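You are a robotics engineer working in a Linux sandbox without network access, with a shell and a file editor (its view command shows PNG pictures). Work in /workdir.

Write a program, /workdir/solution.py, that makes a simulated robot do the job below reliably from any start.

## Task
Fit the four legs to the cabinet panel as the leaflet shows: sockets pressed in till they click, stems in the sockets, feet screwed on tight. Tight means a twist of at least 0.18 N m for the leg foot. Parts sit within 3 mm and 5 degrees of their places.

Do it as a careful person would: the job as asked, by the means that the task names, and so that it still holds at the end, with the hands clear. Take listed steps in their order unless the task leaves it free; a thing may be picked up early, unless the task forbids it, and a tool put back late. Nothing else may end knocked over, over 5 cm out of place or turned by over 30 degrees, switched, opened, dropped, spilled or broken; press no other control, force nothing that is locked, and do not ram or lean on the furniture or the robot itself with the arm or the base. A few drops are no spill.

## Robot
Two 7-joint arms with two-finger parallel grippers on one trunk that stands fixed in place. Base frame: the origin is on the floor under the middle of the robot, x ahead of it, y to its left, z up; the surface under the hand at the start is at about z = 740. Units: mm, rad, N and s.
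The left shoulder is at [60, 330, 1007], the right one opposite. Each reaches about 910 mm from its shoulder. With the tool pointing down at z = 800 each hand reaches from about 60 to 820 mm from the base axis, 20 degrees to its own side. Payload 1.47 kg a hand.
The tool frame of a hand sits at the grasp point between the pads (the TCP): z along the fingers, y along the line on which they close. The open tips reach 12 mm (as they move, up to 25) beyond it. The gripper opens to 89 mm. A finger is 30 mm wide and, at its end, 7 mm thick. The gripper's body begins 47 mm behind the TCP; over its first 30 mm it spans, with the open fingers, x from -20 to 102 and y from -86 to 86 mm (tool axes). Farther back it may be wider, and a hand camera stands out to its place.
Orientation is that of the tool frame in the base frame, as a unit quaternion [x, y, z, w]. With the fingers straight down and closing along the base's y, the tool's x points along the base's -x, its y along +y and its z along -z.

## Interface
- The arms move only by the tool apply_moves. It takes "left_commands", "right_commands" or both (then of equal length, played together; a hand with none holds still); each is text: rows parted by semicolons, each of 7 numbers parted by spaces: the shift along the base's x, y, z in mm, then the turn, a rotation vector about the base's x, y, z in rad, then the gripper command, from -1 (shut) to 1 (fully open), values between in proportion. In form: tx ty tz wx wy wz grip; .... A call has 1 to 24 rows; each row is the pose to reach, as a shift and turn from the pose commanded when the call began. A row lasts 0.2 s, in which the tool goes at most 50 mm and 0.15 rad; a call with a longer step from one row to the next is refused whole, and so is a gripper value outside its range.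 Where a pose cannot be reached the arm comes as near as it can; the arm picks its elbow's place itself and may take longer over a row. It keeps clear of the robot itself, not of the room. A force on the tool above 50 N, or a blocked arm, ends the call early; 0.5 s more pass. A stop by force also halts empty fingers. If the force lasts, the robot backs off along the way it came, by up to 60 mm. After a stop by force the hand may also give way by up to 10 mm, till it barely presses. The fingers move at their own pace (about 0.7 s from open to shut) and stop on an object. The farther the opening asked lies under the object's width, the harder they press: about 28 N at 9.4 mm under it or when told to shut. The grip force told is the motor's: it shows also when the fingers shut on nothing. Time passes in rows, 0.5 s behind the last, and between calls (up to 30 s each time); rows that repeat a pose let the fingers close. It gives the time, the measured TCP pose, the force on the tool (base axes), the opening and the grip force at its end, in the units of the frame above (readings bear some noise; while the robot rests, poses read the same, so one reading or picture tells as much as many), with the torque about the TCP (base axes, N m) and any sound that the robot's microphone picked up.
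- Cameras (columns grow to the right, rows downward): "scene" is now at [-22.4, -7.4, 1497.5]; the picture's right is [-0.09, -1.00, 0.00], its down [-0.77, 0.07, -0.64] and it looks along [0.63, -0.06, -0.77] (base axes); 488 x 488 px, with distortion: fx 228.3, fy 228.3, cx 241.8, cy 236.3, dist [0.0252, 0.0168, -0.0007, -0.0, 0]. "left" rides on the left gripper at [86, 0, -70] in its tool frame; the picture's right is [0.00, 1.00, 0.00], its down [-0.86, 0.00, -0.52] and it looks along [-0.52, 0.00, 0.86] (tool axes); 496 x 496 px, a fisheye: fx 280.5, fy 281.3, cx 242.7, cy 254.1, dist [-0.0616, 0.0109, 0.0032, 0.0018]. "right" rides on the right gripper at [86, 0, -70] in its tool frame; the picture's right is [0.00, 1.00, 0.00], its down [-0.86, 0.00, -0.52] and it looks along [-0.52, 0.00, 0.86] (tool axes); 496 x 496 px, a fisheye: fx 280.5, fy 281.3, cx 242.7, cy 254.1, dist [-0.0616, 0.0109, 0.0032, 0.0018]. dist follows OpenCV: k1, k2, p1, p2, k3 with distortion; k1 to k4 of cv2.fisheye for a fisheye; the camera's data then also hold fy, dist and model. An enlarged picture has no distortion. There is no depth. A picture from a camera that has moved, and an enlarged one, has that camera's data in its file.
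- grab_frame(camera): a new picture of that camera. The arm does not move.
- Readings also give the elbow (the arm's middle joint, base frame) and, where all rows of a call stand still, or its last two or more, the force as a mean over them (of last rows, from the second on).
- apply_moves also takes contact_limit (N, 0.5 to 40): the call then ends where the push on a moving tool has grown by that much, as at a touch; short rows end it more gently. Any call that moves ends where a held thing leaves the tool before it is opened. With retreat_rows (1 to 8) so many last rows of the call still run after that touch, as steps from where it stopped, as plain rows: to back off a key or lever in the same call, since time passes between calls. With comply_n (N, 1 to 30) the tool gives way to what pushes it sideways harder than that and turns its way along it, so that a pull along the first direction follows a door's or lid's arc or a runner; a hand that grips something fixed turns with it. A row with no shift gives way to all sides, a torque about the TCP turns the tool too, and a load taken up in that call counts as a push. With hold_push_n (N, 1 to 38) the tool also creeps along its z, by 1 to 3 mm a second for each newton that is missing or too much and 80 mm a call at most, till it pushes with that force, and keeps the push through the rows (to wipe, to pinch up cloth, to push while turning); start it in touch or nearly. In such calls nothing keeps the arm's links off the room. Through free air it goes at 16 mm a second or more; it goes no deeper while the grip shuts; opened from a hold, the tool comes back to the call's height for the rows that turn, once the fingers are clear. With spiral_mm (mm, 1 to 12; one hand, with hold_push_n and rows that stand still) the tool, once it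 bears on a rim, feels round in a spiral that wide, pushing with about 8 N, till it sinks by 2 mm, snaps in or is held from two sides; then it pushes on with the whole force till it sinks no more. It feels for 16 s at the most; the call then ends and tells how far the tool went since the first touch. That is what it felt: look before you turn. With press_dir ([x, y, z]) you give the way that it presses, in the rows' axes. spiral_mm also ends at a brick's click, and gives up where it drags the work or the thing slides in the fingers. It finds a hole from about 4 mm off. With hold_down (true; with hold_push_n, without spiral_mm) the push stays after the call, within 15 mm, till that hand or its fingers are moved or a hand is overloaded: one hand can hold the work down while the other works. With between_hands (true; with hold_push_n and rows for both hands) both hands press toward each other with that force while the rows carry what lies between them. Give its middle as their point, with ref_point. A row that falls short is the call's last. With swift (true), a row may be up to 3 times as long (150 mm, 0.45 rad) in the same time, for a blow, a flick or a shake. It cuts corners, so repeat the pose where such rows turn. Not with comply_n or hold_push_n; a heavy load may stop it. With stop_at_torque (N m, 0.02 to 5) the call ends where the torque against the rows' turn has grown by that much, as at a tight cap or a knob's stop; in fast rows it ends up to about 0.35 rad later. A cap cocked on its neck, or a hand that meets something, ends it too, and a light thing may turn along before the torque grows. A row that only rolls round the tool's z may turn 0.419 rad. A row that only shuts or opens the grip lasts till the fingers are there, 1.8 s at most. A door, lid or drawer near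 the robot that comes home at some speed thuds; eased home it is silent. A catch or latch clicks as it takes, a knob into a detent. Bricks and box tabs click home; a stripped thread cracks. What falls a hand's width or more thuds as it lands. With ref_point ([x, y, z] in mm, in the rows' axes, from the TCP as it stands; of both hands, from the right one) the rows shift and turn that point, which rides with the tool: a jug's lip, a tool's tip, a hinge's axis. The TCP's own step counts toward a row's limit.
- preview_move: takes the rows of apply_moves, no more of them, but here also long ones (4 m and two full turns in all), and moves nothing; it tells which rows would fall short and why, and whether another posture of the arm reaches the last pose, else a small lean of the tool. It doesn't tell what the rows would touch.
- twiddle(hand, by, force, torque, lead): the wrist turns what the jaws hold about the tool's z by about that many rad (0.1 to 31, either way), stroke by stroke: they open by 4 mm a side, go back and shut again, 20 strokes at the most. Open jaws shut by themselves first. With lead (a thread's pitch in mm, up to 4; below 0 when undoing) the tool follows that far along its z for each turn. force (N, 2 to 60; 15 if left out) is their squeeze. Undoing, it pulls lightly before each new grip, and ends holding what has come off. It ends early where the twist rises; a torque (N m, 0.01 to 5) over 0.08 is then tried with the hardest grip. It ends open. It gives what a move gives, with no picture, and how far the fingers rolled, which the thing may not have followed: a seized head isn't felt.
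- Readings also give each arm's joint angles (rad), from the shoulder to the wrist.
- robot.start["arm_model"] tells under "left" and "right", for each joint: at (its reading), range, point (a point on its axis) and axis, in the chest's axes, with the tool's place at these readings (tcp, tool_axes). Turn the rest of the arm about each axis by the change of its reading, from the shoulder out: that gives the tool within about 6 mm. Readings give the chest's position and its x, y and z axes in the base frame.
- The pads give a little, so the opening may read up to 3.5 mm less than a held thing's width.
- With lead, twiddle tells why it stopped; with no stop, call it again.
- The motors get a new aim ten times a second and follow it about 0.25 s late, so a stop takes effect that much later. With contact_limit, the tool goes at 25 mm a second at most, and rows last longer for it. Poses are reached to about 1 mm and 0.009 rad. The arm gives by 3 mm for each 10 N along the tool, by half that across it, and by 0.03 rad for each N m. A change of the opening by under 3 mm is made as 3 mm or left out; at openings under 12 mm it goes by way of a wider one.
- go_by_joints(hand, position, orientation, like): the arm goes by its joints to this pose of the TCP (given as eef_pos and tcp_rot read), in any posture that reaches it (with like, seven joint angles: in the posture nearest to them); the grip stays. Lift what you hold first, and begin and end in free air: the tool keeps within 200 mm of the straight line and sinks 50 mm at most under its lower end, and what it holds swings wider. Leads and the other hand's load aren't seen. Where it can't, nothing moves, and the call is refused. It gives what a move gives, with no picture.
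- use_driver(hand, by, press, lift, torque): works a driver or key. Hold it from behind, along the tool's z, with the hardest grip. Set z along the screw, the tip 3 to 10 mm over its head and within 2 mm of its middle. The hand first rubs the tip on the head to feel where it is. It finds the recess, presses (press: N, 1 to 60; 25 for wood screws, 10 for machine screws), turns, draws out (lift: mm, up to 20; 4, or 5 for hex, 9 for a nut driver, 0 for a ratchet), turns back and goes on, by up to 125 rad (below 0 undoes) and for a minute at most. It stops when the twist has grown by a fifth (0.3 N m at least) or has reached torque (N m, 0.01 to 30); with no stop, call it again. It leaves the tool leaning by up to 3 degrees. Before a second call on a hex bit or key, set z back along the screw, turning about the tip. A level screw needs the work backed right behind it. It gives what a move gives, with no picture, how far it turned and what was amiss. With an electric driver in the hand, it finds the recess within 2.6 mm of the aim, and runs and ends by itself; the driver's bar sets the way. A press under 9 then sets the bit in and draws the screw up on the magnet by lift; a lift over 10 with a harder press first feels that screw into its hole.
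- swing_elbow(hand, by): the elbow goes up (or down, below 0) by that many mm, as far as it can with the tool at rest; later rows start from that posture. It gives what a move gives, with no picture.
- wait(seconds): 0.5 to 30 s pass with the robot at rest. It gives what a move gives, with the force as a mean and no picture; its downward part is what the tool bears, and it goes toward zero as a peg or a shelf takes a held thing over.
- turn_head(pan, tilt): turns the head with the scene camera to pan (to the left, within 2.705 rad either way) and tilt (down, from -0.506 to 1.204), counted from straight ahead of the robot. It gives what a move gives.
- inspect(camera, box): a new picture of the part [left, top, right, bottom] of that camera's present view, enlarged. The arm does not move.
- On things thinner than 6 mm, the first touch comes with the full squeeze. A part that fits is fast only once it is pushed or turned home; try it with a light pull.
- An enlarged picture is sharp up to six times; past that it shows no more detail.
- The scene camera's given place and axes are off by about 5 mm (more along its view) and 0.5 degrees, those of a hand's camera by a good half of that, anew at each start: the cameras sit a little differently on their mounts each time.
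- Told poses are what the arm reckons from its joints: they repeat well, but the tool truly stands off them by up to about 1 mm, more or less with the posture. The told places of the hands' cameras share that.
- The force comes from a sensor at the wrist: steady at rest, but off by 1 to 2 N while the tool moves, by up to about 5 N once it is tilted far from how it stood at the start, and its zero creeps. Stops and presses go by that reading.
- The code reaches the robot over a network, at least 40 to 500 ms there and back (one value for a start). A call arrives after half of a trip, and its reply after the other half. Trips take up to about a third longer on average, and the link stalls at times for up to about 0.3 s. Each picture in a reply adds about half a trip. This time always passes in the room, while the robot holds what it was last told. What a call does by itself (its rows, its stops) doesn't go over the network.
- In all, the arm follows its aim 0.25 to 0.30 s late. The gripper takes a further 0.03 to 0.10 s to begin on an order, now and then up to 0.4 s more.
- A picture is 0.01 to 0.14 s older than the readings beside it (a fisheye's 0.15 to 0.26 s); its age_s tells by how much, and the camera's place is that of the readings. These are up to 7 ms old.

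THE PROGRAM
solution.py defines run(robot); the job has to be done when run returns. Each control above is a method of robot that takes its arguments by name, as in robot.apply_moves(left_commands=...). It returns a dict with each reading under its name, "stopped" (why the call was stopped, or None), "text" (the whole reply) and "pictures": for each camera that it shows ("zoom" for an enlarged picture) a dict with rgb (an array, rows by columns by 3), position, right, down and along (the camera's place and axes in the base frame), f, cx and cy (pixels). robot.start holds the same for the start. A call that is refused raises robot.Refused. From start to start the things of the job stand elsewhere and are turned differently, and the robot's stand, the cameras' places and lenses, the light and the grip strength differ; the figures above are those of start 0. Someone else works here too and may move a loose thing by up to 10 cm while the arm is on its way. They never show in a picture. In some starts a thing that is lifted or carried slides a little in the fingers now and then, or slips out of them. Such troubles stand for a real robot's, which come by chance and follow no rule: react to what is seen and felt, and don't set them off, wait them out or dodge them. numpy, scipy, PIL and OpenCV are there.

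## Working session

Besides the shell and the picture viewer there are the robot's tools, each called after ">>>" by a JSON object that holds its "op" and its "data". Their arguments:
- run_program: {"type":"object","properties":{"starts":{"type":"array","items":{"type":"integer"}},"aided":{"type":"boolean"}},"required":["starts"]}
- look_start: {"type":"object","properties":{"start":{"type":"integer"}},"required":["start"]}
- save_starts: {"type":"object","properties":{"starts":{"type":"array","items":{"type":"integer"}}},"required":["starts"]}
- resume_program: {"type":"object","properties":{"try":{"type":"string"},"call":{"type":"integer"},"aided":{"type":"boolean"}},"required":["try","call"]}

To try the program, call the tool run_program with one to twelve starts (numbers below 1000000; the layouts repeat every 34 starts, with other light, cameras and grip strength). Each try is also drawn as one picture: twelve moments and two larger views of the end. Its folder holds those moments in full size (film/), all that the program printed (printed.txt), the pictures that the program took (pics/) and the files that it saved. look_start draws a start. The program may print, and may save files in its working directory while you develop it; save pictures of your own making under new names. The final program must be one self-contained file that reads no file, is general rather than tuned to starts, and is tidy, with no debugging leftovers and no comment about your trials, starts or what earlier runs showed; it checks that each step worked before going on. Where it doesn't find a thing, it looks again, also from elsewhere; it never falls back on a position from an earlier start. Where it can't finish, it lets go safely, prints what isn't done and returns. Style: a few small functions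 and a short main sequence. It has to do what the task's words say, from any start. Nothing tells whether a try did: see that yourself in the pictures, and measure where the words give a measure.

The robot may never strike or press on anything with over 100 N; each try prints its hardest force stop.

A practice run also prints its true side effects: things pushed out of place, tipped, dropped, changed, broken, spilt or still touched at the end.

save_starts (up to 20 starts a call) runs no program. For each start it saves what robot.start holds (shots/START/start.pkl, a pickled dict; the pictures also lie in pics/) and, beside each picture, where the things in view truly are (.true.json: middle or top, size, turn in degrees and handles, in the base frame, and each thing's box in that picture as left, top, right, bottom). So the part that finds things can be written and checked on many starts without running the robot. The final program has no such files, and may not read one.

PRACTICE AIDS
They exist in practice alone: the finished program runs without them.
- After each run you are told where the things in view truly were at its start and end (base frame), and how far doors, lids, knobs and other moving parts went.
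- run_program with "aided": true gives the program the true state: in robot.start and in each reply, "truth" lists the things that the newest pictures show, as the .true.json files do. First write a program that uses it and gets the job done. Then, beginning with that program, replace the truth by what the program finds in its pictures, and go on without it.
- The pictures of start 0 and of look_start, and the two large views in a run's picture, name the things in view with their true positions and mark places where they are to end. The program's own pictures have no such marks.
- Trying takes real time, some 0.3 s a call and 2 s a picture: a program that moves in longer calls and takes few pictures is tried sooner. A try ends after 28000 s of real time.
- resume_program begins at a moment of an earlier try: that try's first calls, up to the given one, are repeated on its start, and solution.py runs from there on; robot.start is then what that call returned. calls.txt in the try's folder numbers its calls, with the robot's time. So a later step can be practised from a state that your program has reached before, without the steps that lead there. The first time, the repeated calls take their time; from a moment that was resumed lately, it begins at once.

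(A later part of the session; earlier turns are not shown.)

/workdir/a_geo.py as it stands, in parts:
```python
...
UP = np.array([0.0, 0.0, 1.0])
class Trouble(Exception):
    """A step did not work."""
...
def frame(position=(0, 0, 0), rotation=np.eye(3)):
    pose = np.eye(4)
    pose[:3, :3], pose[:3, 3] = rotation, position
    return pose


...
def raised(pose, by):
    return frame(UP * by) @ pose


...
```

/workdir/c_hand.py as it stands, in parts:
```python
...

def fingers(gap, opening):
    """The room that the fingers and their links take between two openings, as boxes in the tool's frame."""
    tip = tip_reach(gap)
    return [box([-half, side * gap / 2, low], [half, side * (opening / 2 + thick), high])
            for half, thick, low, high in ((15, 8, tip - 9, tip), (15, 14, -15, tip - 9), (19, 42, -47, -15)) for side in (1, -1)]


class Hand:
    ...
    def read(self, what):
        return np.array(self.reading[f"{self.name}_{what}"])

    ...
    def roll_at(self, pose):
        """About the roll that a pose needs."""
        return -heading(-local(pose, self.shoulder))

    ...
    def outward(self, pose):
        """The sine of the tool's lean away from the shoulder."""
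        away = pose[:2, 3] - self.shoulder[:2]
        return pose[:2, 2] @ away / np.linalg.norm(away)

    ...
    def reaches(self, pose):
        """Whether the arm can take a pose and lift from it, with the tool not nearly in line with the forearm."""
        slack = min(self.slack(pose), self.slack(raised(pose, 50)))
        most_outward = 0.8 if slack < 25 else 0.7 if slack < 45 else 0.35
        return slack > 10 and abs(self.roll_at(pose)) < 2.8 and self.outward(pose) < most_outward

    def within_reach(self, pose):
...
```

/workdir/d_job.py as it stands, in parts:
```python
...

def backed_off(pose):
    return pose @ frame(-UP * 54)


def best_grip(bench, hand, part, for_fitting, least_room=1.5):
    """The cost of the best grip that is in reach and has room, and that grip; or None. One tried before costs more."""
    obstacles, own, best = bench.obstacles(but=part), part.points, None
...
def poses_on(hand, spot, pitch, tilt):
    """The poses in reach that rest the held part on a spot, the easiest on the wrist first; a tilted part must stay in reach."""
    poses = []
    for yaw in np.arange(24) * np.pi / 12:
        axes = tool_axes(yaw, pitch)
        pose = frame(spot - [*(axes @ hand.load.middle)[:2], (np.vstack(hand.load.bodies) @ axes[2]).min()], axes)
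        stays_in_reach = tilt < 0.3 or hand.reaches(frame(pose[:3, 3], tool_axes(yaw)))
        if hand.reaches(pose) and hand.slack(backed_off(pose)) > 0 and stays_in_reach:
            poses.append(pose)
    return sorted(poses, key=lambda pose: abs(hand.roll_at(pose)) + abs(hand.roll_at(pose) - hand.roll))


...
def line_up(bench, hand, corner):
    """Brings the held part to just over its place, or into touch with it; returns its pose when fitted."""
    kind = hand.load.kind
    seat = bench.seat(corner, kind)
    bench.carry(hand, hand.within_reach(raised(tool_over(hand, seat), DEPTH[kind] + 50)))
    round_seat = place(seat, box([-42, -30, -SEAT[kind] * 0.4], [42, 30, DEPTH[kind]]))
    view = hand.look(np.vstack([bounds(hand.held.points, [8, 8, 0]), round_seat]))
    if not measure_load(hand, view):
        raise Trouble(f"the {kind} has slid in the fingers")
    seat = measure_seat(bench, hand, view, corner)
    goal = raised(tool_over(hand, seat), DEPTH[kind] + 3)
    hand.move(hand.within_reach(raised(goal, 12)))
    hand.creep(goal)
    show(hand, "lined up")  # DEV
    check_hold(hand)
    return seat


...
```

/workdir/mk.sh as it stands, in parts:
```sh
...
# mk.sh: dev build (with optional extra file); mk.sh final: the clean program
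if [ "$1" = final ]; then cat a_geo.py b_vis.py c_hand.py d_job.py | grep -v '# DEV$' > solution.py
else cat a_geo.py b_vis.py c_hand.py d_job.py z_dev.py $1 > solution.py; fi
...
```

```bash
cd /workdir && grep -n -B22 -A14 'fell short' runs/029_start25/log.txt | cut -c1-400; echo; awk '$1>=560 && $1<=572' runs/029_start25/joints.txt; echo; grep -n -B10 -A10 'grip missed' runs/029_start25/log.txt | cut -c1-260; echo;  grep -n -B8 -A14 'no room' runs/029_start28/log.txt | cut -c1-260
```

```text
275-[512 1029s] MOVE right foot [ 913.2 -213.4  755. ] relay
276-[517 1038s]    loose 65 foot [ 913.4 -212.7  755. ] moved [ 0.2  0.8 -0. ] tilt 0.0 share 0.91 score 10.3 err [ 1.4  0.3 -0. ] true tilt 0
277-[517 1038s]    grip lean 45 slope 0 pitch 45 roll 0.3 gap 52/74 slack 15 tips at [ 5.7  0.  18.3]
278-[519 1045s]   . play 7 {'contact_limit': 8} r [902.6, -212.1, 773.1] ypr [179.9  45.   -0.1] roll -0.09 F [0.5, -0.8, 0.0] M [0.06, 0.06, 0.07] gap 73.4 0.0 
279-[521 1047s]   . gripped r [903.9, -212.8, 774.5] ypr [-179.5   45.2    0.6] roll -0.08 F [0.6, -1.0, 0.0] M [0.1, 0.07, 0.1] gap 51.7 27.9 
280-[525 1056s]    held 66 foot [ 556.5 -129.9  809.8] moved [ 0.8 -0.3 -0. ] tilt 0.7 share 1.00 score 11.9 err [ 0.5  1.1 -0.2] true tilt 0
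281-[526 1062s]   . play 24 {'contact_limit': 2.5} r [556.1, -138.9, 781.5] ypr [-90.2  45.2   0. ] roll -2.26 F [0.8, -0.7, 0.2] M [0.02, 0.1, 0.08] gap 51.7 28.2 
282-[527 1063s]   . play 17 {'contact_limit': 2.5} r [556.6, -139.0, 774.4] ypr [-90.1  45.2   0.1] roll -2.27 F [0.6, -0.6, 0.6] M [0.01, 0.08, 0.07] gap 51.7 27.7 ['stopped in row 6 (right hand): the force on the tool changed by as much as was asked']
283-[527 1063s]    lowered to -0.34
284-[529 1066s] MOVE left foot [ 557.3 -129.7  755. ] fit
285-[535 1077s]    loose 67 foot [ 556.5 -131.3  755. ] moved [-0.7 -1.6 -0. ] tilt 0.0 share 0.99 score 11.3 err [ 0.5 -0.3 -0. ] true tilt 0
286-[535 1077s]    grip lean 0 slope 0 pitch 0 roll 0.3 gap 52/74 slack 47 tips at [-0.  0.  6.]
287-[537 1082s]   . play 7 {'contact_limit': 8} l [557.0, -131.3, 768.3] ypr [118.4   0.    0. ] roll 0.32 F [-0.6, -0.4, -0.4] M [0.03, -0.1, -0.01] gap 74.1 0.0 
288-[539 1085s]   . gripped l [555.9, -131.4, 768.6] ypr [118.9   0.1  -0.1] roll 0.31 F [-0.4, -0.3, -0.5] M [0.01, -0.05, 0.0] gap 51.7 28.6 
289-[540 1088s]   ! play 23  l [594.3, -91.2, 828.0] ypr [128.3   1.1  -0.4] roll 0.24 F [-0.5, -0.4, -0.1] M [0.03, -0.1, 0.0] gap 40.1 0.2 ['stopped in row 9 (left hand): the held thing left the tool']
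290-[540 1088s] TROUBLE the left hand was stopped: stopped in row 9 (left hand): the held thing left the tool; the commanded pose is now the measured one
291-[547 1095s] SURVEY 68 loose 0 all 11 | unknown: [('foo', [621.0, -160.0, 755.0], 180)]
292-[563 1119s] EXAMINE 69 foot [ 622.2 -159.6  754.6] moved [ 0.3  0.5 -0.4] tilt 179.0 share 0.96 score 3370 err [ 1.2  0.4 -0.4] true tilt 180
293-[563 1119s] MOVE right foot [ 622.2 -159.6  754.6] relay
294-[568 1138s]    loose 70 foot [ 621.4 -159.1  754.6] moved [-0.8  0.5  0. ] tilt 179.0 share 1.00 score 17.8 err [ 0.4  0.9 -0.4] true tilt 180
295-[568 1138s]    grip lean 38 slope 0 pitch 141 roll 0.8 gap 36/58 slack 17 tips at [-2.1 -1.4  7.1]
296-[569 1142s]   ! play 8  r [657.8, -185.5, 854.8] ypr [146.2 -35.5  -2.6] roll 0.80 F [0.9, -0.9, -0.1] M [0.09, 0.12, -0.03] gap 58.1 0.0 ['right hand out of reach, approached as far as the arm can: row 6 (row 6: the arm is stretched; short by 6.0 mm and 0.017 rad)']
297:[569 1142s] TROUBLE the right hand fell short of its aim
298-[576 1150s] SURVEY 71 loose 0 all 11 | unknown: [('foo', [621.0, -160.0, 755.0], 180)]
299-[592 1173s] EXAMINE 72 foot [ 622.1 -159.5  754.2] moved [ 0.2  0.4 -0.8] tilt 179.4 share 0.98 score 3594 err [ 1.1  0.5 -0.8] true tilt 180
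300-[592 1173s] MOVE right foot [ 622.1 -159.5  754.2] relay
301-[597 1194s]    loose 73 foot [ 622.  -158.9  754.2] moved [-0.2  0.6  0. ] tilt 179.4 share 0.99 score 18.4 err [ 1.   1.1 -0.8] true tilt 180
302-[597 1194s]    grip lean 38 slope 0 pitch 141 roll 1.3 gap 36/58 slack 114 tips at [-0.8 -2.4  7.1]
303-[599 1201s]   . play 7 {'contact_limit': 8} r [626.4, -170.9, 781.3] ypr [106.6 -38.    0.1] roll 1.06 F [0.9, -1.1, 0.2] M [0.1, 0.1, 0.04] gap 58.1 0.0 
304-[601 1203s]   . gripped r [625.2, -170.9, 780.8] ypr [106.5 -38.    0.3] roll 1.06 F [1.0, -0.9, -0.1] M [0.1, 0.13, 0.06] gap 35.4 27.6 
305-[605 1213s]    held 74 foot [ 616.6 -170.4  819.7] moved [ 1.4 -0.3  1.7] tilt 68.7 share 0.96 score 11.8 err [0.6 0.6 1.7] true tilt 70
306-[606 1218s]   . play 24 {'contact_limit': 2.5} r [615.9, -199.8, 772.6] ypr [-90.5  72.7  -0.6] roll -2.01 F [0.8, -0.7, -0.2] M [0.0, 0.03, 0.1] gap 35.4 27.4 
307-[607 1220s]   . play 17 {'contact_limit': 2.5} r [615.8, -199.4, 768.0] ypr [-90.8  72.5  -0.7] roll -2.01 F [0.2, -0.5, 1.0] M [-0.11, 0.04, 0.06] gap 35.4 27.5 ['stopped in row 4 (right hand): the force on the tool changed by as much as was asked']
308-[607 1220s]    lowered to 4.34
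309-[626 1246s] EXAMINE 75 foot [ 613.2 -174.4  762.1] moved [-3.6 -3.9 -5.3] tilt 69.4 share 0.93 score 1712 err [0.2 0.6 0.1] true tilt 69
310-[626 1246s] MOVE right foot [ 613.2 -174.4  762.1] relay
311-[631 1262s]    loose 76 foot [ 613.4 -174.7  762.1] moved [ 0.1 -0.3  0. ] tilt 69.4 share 0.99 score 11.8 err [0.4 0.3 0.1] true tilt 69

564 r [ 603. -166.  976.] [ 0.    0.34  0.35  1.6  -0.12  1.22 -1.32] [204.0, -311.9, 1267.0]
565 r [ 659. -186.  975.] [-0.11  0.91  0.4   0.76  0.16  1.78  0.79] [321.9, -337.9, 1147.9]
566 r [ 658. -186.  906.] [-0.09  1.02  0.38  0.75  0.15  1.76  0.78] [335.9, -335.2, 1118.0]
569 r [ 658. -186.  855.] [-0.01  1.27  0.38  0.42  0.1   1.9   0.8 ] [355.0, -315.0, 1046.1]
570 r [ 658. -186.  854.] [-0.01  1.27  0.37  0.42  0.1   1.9   0.8 ] [355.0, -315.0, 1046.1]
571 r [ 682. -205.  914.] [-0.13  1.03  0.45  0.72  0.07  1.7   0.72] [336.2, -344.1, 1117.1]
572 r [ 682. -205.  975.] [-0.15  0.91  0.46  0.76  0.09  1.7   0.72] [321.0, -347.1, 1149.1]

204-[367 737s]   . tighten l [689.8, 290.6, 888.7] ypr [-141.9    0.3    0.2] roll -0.68 F [0.2, 0.3, -0.3] M [0.0, -0.05, -0.01] gap 51.7 28.0 
205-[368 737s]   . tighten l [690.0, 290.7, 888.7] ypr [-143.2    0.2    0.1] roll -0.66 F [1.1, -0.1, 0.0] M [0.01, 0.02, 0.23] gap 51.7 27.5 
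206-[369 738s]   . tighten l [690.2, 290.7, 888.7] ypr [-145.3    0.1    0. ] roll -0.62 F [0.6, -0.2, 0.0] M [0.01, 0.01, 0.26] gap 51.7 28.2 
207-[369 738s]    proud 0.73
208-[373 742s]    home? 53 foot [689.4 289.5 875.5] moved [-0.1 -0.2  0.5] tilt 0.0 share 0.99 score 12.5 err [-0.6 -0.5  0.5] true tilt 0
209-[373 742s] MOVE right foot [ 556.5 -211.3  755. ] fit
210-[379 753s]    loose 54 foot [ 555.9 -210.7  755. ] moved [-0.6  0.6 -0. ] tilt 0.0 share 0.99 score 12.0 err [ 0.9  0.3 -0. ] true tilt 0
211-[379 753s]    grip lean 0 slope -0 pitch 0 roll -0.0 gap 52/74 slack 215 tips at [-0.  0.  6.]
212-[381 758s]   . play 7 {'contact_limit': 8} r [556.3, -211.0, 767.7] ypr [-164.6   -0.2    0.3] roll -0.01 F [0.3, -0.6, 0.1] M [0.08, 0.05, -0.01] gap 74.1 0.0 
213-[383 760s]   . gripped r [556.2, -211.2, 768.2] ypr [-164.7    0.    -0.2] roll -0.02 F [0.5, -0.7, -0.1] M [0.08, 0.08, -0.01] gap 0.0 21.1 
214:[383 760s] TROUBLE the grip missed the foot
215-[390 768s] SURVEY 55 loose 2 all 11 | unknown: [('foo', [564.0, -120.0, 755.0], 0)]
216-[406 792s] EXAMINE 56 foot [ 564.6 -119.3  755.7] moved [-0.6  0.7  0.7] tilt 1.4 share 0.90 score 2388 err [0.6 0.7 0.7] true tilt 0
217-[406 792s] MOVE left foot [ 564.6 -119.3  755.7] fit
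218-[412 810s]    loose 57 foot [ 564.3 -120.6  755.7] moved [-0.3 -1.3 -0. ] tilt 0.0 share 0.94 score 10.6 err [ 0.3 -0.6  0.7] true tilt 0
219-[412 810s]    grip lean 0 slope -0 pitch 0 roll 0.5 gap 52/74 slack 49 tips at [0. 0. 6.]
220-[414 816s]   . play 7 {'contact_limit': 8} l [565.0, -120.6, 768.6] ypr [107.7  -0.1   0.1] roll 0.53 F [-0.2, -0.3, -0.1] M [0.02, -0.02, -0.02] gap 74.1 0.0 
221-[416 818s]   . gripped l [563.8, -120.9, 769.0] ypr [107.7  -0.1   0.1] roll 0.53 F [-0.4, 0.0, -0.2] M [0.0, -0.05, -0.01] gap 51.3 28.0 
222-[420 829s]    held 58 foot [539.7 289.  939.9] moved [-1.  -0.5 -0.4] tilt 0.2 share 0.95 score 10.2 err [-0.3 -0.  -0.1] true tilt 0
223-[420 829s]    seat 59 stem [539.8 289.4 825. ] moved [-0.3 -0.  -0. ] tilt 0.0 share 1.00 score 0.0 err [-0.2 -0.6 -0. ] true tilt 0
224-[422 832s]   . play 3 {'contact_limit': 8} l [540.6, 289.3, 906.5] ypr [175.3  -0.   -0.1] roll 0.03 F [-0.3, -0.5, -0.6] M [0.06, -0.04, -0.02] gap 51.3 28.0 

218-[412 837s]   . tighten l [539.5, 291.1, 890.3] ypr [-58.4  -0.5  -0.2] roll -2.18 F [0.0, 0.1, 0.1] M [-0.05, -0.03, 0.22] gap 51.5 27.8 
219-[413 837s]   . tighten l [539.6, 291.2, 890.3] ypr [-60.   -0.5  -0.2] roll -2.15 F [-0.2, 0.1, -0.1] M [-0.06, -0.06, 0.22] gap 51.5 27.6 
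220-[414 838s]   . tighten l [539.7, 291.2, 890.3] ypr [-62.   -0.5  -0.4] roll -2.12 F [-0.3, -0.3, 0.1] M [-0.03, -0.06, 0.25] gap 51.5 27.8 
221-[415 839s]   . tighten l [539.7, 291.2, 890.3] ypr [-64.1  -0.5  -0.4] roll -2.08 F [-0.2, -0.4, 0.1] M [-0.02, -0.03, 0.29] gap 51.5 27.9 
222-[415 839s]    proud 1.74
223-[419 843s]    home? 52 foot [540.5 290.6 875.6] moved [ 0.9 -0.5  0.6] tilt 0.0 share 1.00 score 12.6 err [0.5 0.6 0.6] true tilt 0
224-[419 843s] MOVE left foot [457.8  27.3 755. ] fit
225-[424 860s]    loose 53 foot [458.6  27.6 755. ] moved [ 0.8  0.4 -0. ] tilt 0.0 share 0.98 score 12.4 err [ 0.6  0.6 -0. ] true tilt 0
226:[424 860s] TROUBLE there is no room to grip the foot
227-[429 865s] SURVEY 54 loose 1 all 11 | unknown: [('foo', [458.0, 27.0, 755.0], 0)]
228-[445 888s] EXAMINE 55 foot [458.1  27.6 754.8] moved [ 0.3  0.3 -0.2] tilt 1.4 share 0.94 score 3181 err [ 0.1  0.6 -0.2] true tilt 0
229-[445 888s] MOVE right foot [ 616.1 -124.8  755. ] fit
230-[451 909s]    loose 56 foot [ 615.4 -125.3  755. ] moved [-0.7 -0.5 -0. ] tilt 0.0 share 0.98 score 10.8 err [ 0.4 -0.3 -0. ] true tilt 0
231-[451 909s]    grip lean 0 slope 0 pitch 0 roll -0.4 gap 52/74 slack 133 tips at [-0.  0.  6.]
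232-[453 915s]   . play 7 {'contact_limit': 8} r [615.8, -125.3, 767.3] ypr [-136.9   -0.     0.1] roll -0.38 F [0.2, -1.1, 0.4] M [0.15, 0.04, -0.01] gap 73.9 0.0 
233-[455 917s]   . gripped r [615.0, -126.0, 768.9] ypr [-136.9    0.2   -0.3] roll -0.39 F [0.3, -0.8, 0.2] M [0.1, 0.04, -0.02] gap 51.2 27.5 
234-[458 924s]    held 57 foot [540.3  10.4 939.9] moved [ 0.1 -0.7  0.3] tilt 0.4 share 0.99 score 10.2 err [ 0.3 -0.6 -0.1] true tilt 0
235-[458 924s]    seat 58 stem [539.9  10.  825. ] moved [-0.1 -0.1 -0. ] tilt 0.0 share 0.98 score 0.0 err [-0.1  0.  -0. ] true tilt 0
236-[460 927s]   . play 3 {'contact_limit': 8} r [539.1, 10.0, 906.8] ypr [-144.5   -0.1   -0. ] roll 0.02 F [0.1, -0.8, 0.3] M [0.11, 0.02, -0.02] gap 51.2 28.0 
237-[461 928s]   . lined up r [539.7, 10.6, 905.7] ypr [-144.5   -0.1   -0. ] roll 0.02 F [0.3, -1.2, -0.1] M [0.16, 0.06, -0.02] gap 51.2 28.0 
238-[462 931s]   . play 13 {'hold_push_n': 5, 'comply_n': 1.5} r [540.0, 11.1, 901.3] ypr [-144.5    0.2    0.1] roll 0.02 F [0.1, -1.8, 4.2] M [0.15, 0.02, -0.02] gap 51.2 28.0 
239-[462 931s]    started 12.65
240-[463 935s]   . play 11 {'hold_push_n': 4, 'stop_at_torque': 0.11} r [539.9, 10.6, 900.0] ypr [67.4 -0.  -0.2] roll 2.48 F [-0.4, -1.6, 2.9] M [0.15, 0.11, 0.02] gap 51.2 28.0 
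```

```bash
cd /workdir && cat tmp/ed.py && mkdir -p old/v7 && cp a_geo.py b_vis.py c_hand.py d_job.py z_dev.py old/v7/ && python3 - <<'EOF'
import re
def rep(f, a, b):
    s = open(f).read()
    assert s.count(a) == 1, (f, a, s.count(a))
    open(f, 'w').write(s.replace(a, b))
rep('d_job.py', '''def backed_off(pose):
    return pose @ frame(-UP * 54)


''', '')
rep('c_hand.py', '''def fingers(gap, opening):''', '''def backed_off(pose):
    """The tool drawn back along its fingers, clear of what it gripped."""
    return pose @ frame(-UP * 54)


def fingers(gap, opening):''')
rep('c_hand.py', '''        """Whether the arm can take a pose and lift from it, with the tool not nearly in line with the forearm."""
        slack = min(self.slack(pose), self.slack(raised(pose, 50)))
        most_outward = 0.8 if slack < 25 else 0.7 if slack < 45 else 0.35
        return slack > 10 and abs(self.roll_at(pose)) < 2.8 and self.outward(pose) < most_outward
''', '''        """Whether the arm can take a pose, lift and back off from it, with the tool not nearly in line with the forearm."""
        slack = min(self.slack(pose), self.slack(raised(pose, 50)))
        most_outward = 0.8 if slack < 25 else 0.7 if slack < 45 else 0.35
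        long_enough = slack > 10 and self.slack(backed_off(pose)) > 2
        return long_enough and abs(self.roll_at(pose)) < 2.8 and self.outward(pose) < most_outward
''')
rep('d_job.py', 'if hand.reaches(pose) and hand.slack(backed_off(pose)) > 0 and stays_in_reach:', 'if hand.reaches(pose) and stays_in_reach:')
rep('d_job.py', 'raise Trouble(f"the {kind} has slid in the fingers")', 'raise Trouble(f"the {kind} does not sit straight in the fingers")')
EOF
./mk.sh final && awk 'length>130' solution.py; grep -n 'DEV\|log(\|show(\|log_' solution.py; python3 -m pyflakes solution.py 2>&1 | head; python3 - <<'EOF'
import builtins, symtable
src=open('/workdir/solution.py').read()
ns={}
exec(compile(src,'s','exec'),ns)
def walk(t):
    for s in t.get_symbols():
        if s.is_global() and s.is_referenced() and s.get_name() not in ns and not hasattr(builtins,s.get_name()): print('undefined',s.get_name(),t.get_name())
    for c in t.get_children(): walk(c)
walk(symtable.symtable(src,'s','exec'))
import re
for n in ns:
    if not n.startswith('__') and len(re.findall(r'\b'+n+r'\b',src))<2: print('unused',n)
EOF
cat tmp/t12.py | head -40
```

```text
def sub(f, old, new, count=1):
    s=open(f).read()
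    assert s.count(old)>=1, (f, old[:60])
    open(f,'w').write(s.replace(old,new,count))
def between(f, start, end, new):
    s=open(f).read()
    i=s.index(start); j=s.index(end,i) if end else len(s)
    open(f,'w').write(s[:i]+new+s[j:])
1445 solution.py
401:def ends_show(sights, part):
418:        return Find(length ** 0.5 * share ** 2 * (1 + ends_show(sights, part)), share, part)
588:        return Find(max(gain, 1) * share ** 2 * (1 + ends_show(sights, part)) * (1 if rests else 0.65), share, part)
python3.13: No module named pyflakes
undefined x top
undefined y top
undefined corner top
undefined solid top
undefined a top
undefined b top
undefined kind top
undefined shape top
undefined body top
unused run
import sys; sys.path.insert(0,'/workdir')
from off import *
class R: pass
robot=R(); robot.start=load('/workdir/shots/0/start.pkl')
def mk(py,leaf_y,leaf_yaw,n,leaf_x=825):
    b=Bench(robot); b.panel=frame([615,py,PANEL]); b.leaflet=Part('leaflet',frame([leaf_x,leaf_y,TABLE],about_z(np.radians(90+leaf_yaw))@turn([np.radians(25),0,0])))
    b.legs=[{k:Part(k,b.seat(c,k)) for k in list(SEAT)[:n]} for c in range(4)]
    return b
def desc(hand,g,part):
    a=g.pose[:3,:3].T@part.pose[:3,2]
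    out=g.pose[:2,2]@(g.pose[:2,3]-hand.shoulder[:2])/np.linalg.norm(g.pose[:2,3]-hand.shoulder[:2])
    return '%s lean %.0f slope %.0f pitch %.0f out %.2f gap %d/%d slack %.0f roll %.1f tips %s'%(hand.name,np.degrees(np.arccos(min(-g.pose[2,2],1))),np.degrees(np.arcsin(g.pose[2,1])),np.degrees(np.arctan2(a[0],-a[2])),out,g.gap,g.opening,hand.slack(g.pose),hand.roll_at(g.pose),local(part.pose,place(g.pose,UP*tip_reach(g.gap))))
if __name__=='__main__':
    for n in range(4):
        b=mk(50,50,0,n); part=Part('foot',frame([773,-83,TABLE])); b.loose=[part]
        print('22',n,[desc(h,r[1],part) for h in b.hands if (r:=best_grip(b,h,part,False))])
    b=mk(150,150,0,3); part=Part('foot',frame([912,-213,TABLE])); b.loose=[part]; hand=b.hands[1]; obs=b.obstacles(but=part)
    print(hand.shoulder)
    yaw=heading(part.middle-hand.shoulder)+np.pi
    for lean in range(36,66,3):
        row=[]
        for (height,gap),bite in product([(24,52)],(18,12,8,4)):
            axes=tool_axes(yaw,np.radians(lean)); pose=frame(place(part.pose,UP*height)-axes[:,2]*(tip_reach(gap)-bite),axes); g=Grip(pose,gap,74)
            rooms=[b.clearance(pose,[bx],obs) for bx in hand.boxes(pose,gap,74)]
            row.append('%4.0f %4.0f(%d) %d'%(hand.slack(pose),min(rooms),np.argmin(rooms),closes_on(g,part.points)))
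        print(lean,'out %.2f'%np.sin(np.radians(lean)),' | '.join(row), 'set down %.0f'%cost_of_setting_down(Part('foot',np.linalg.inv(pose)@part.pose),52))
```

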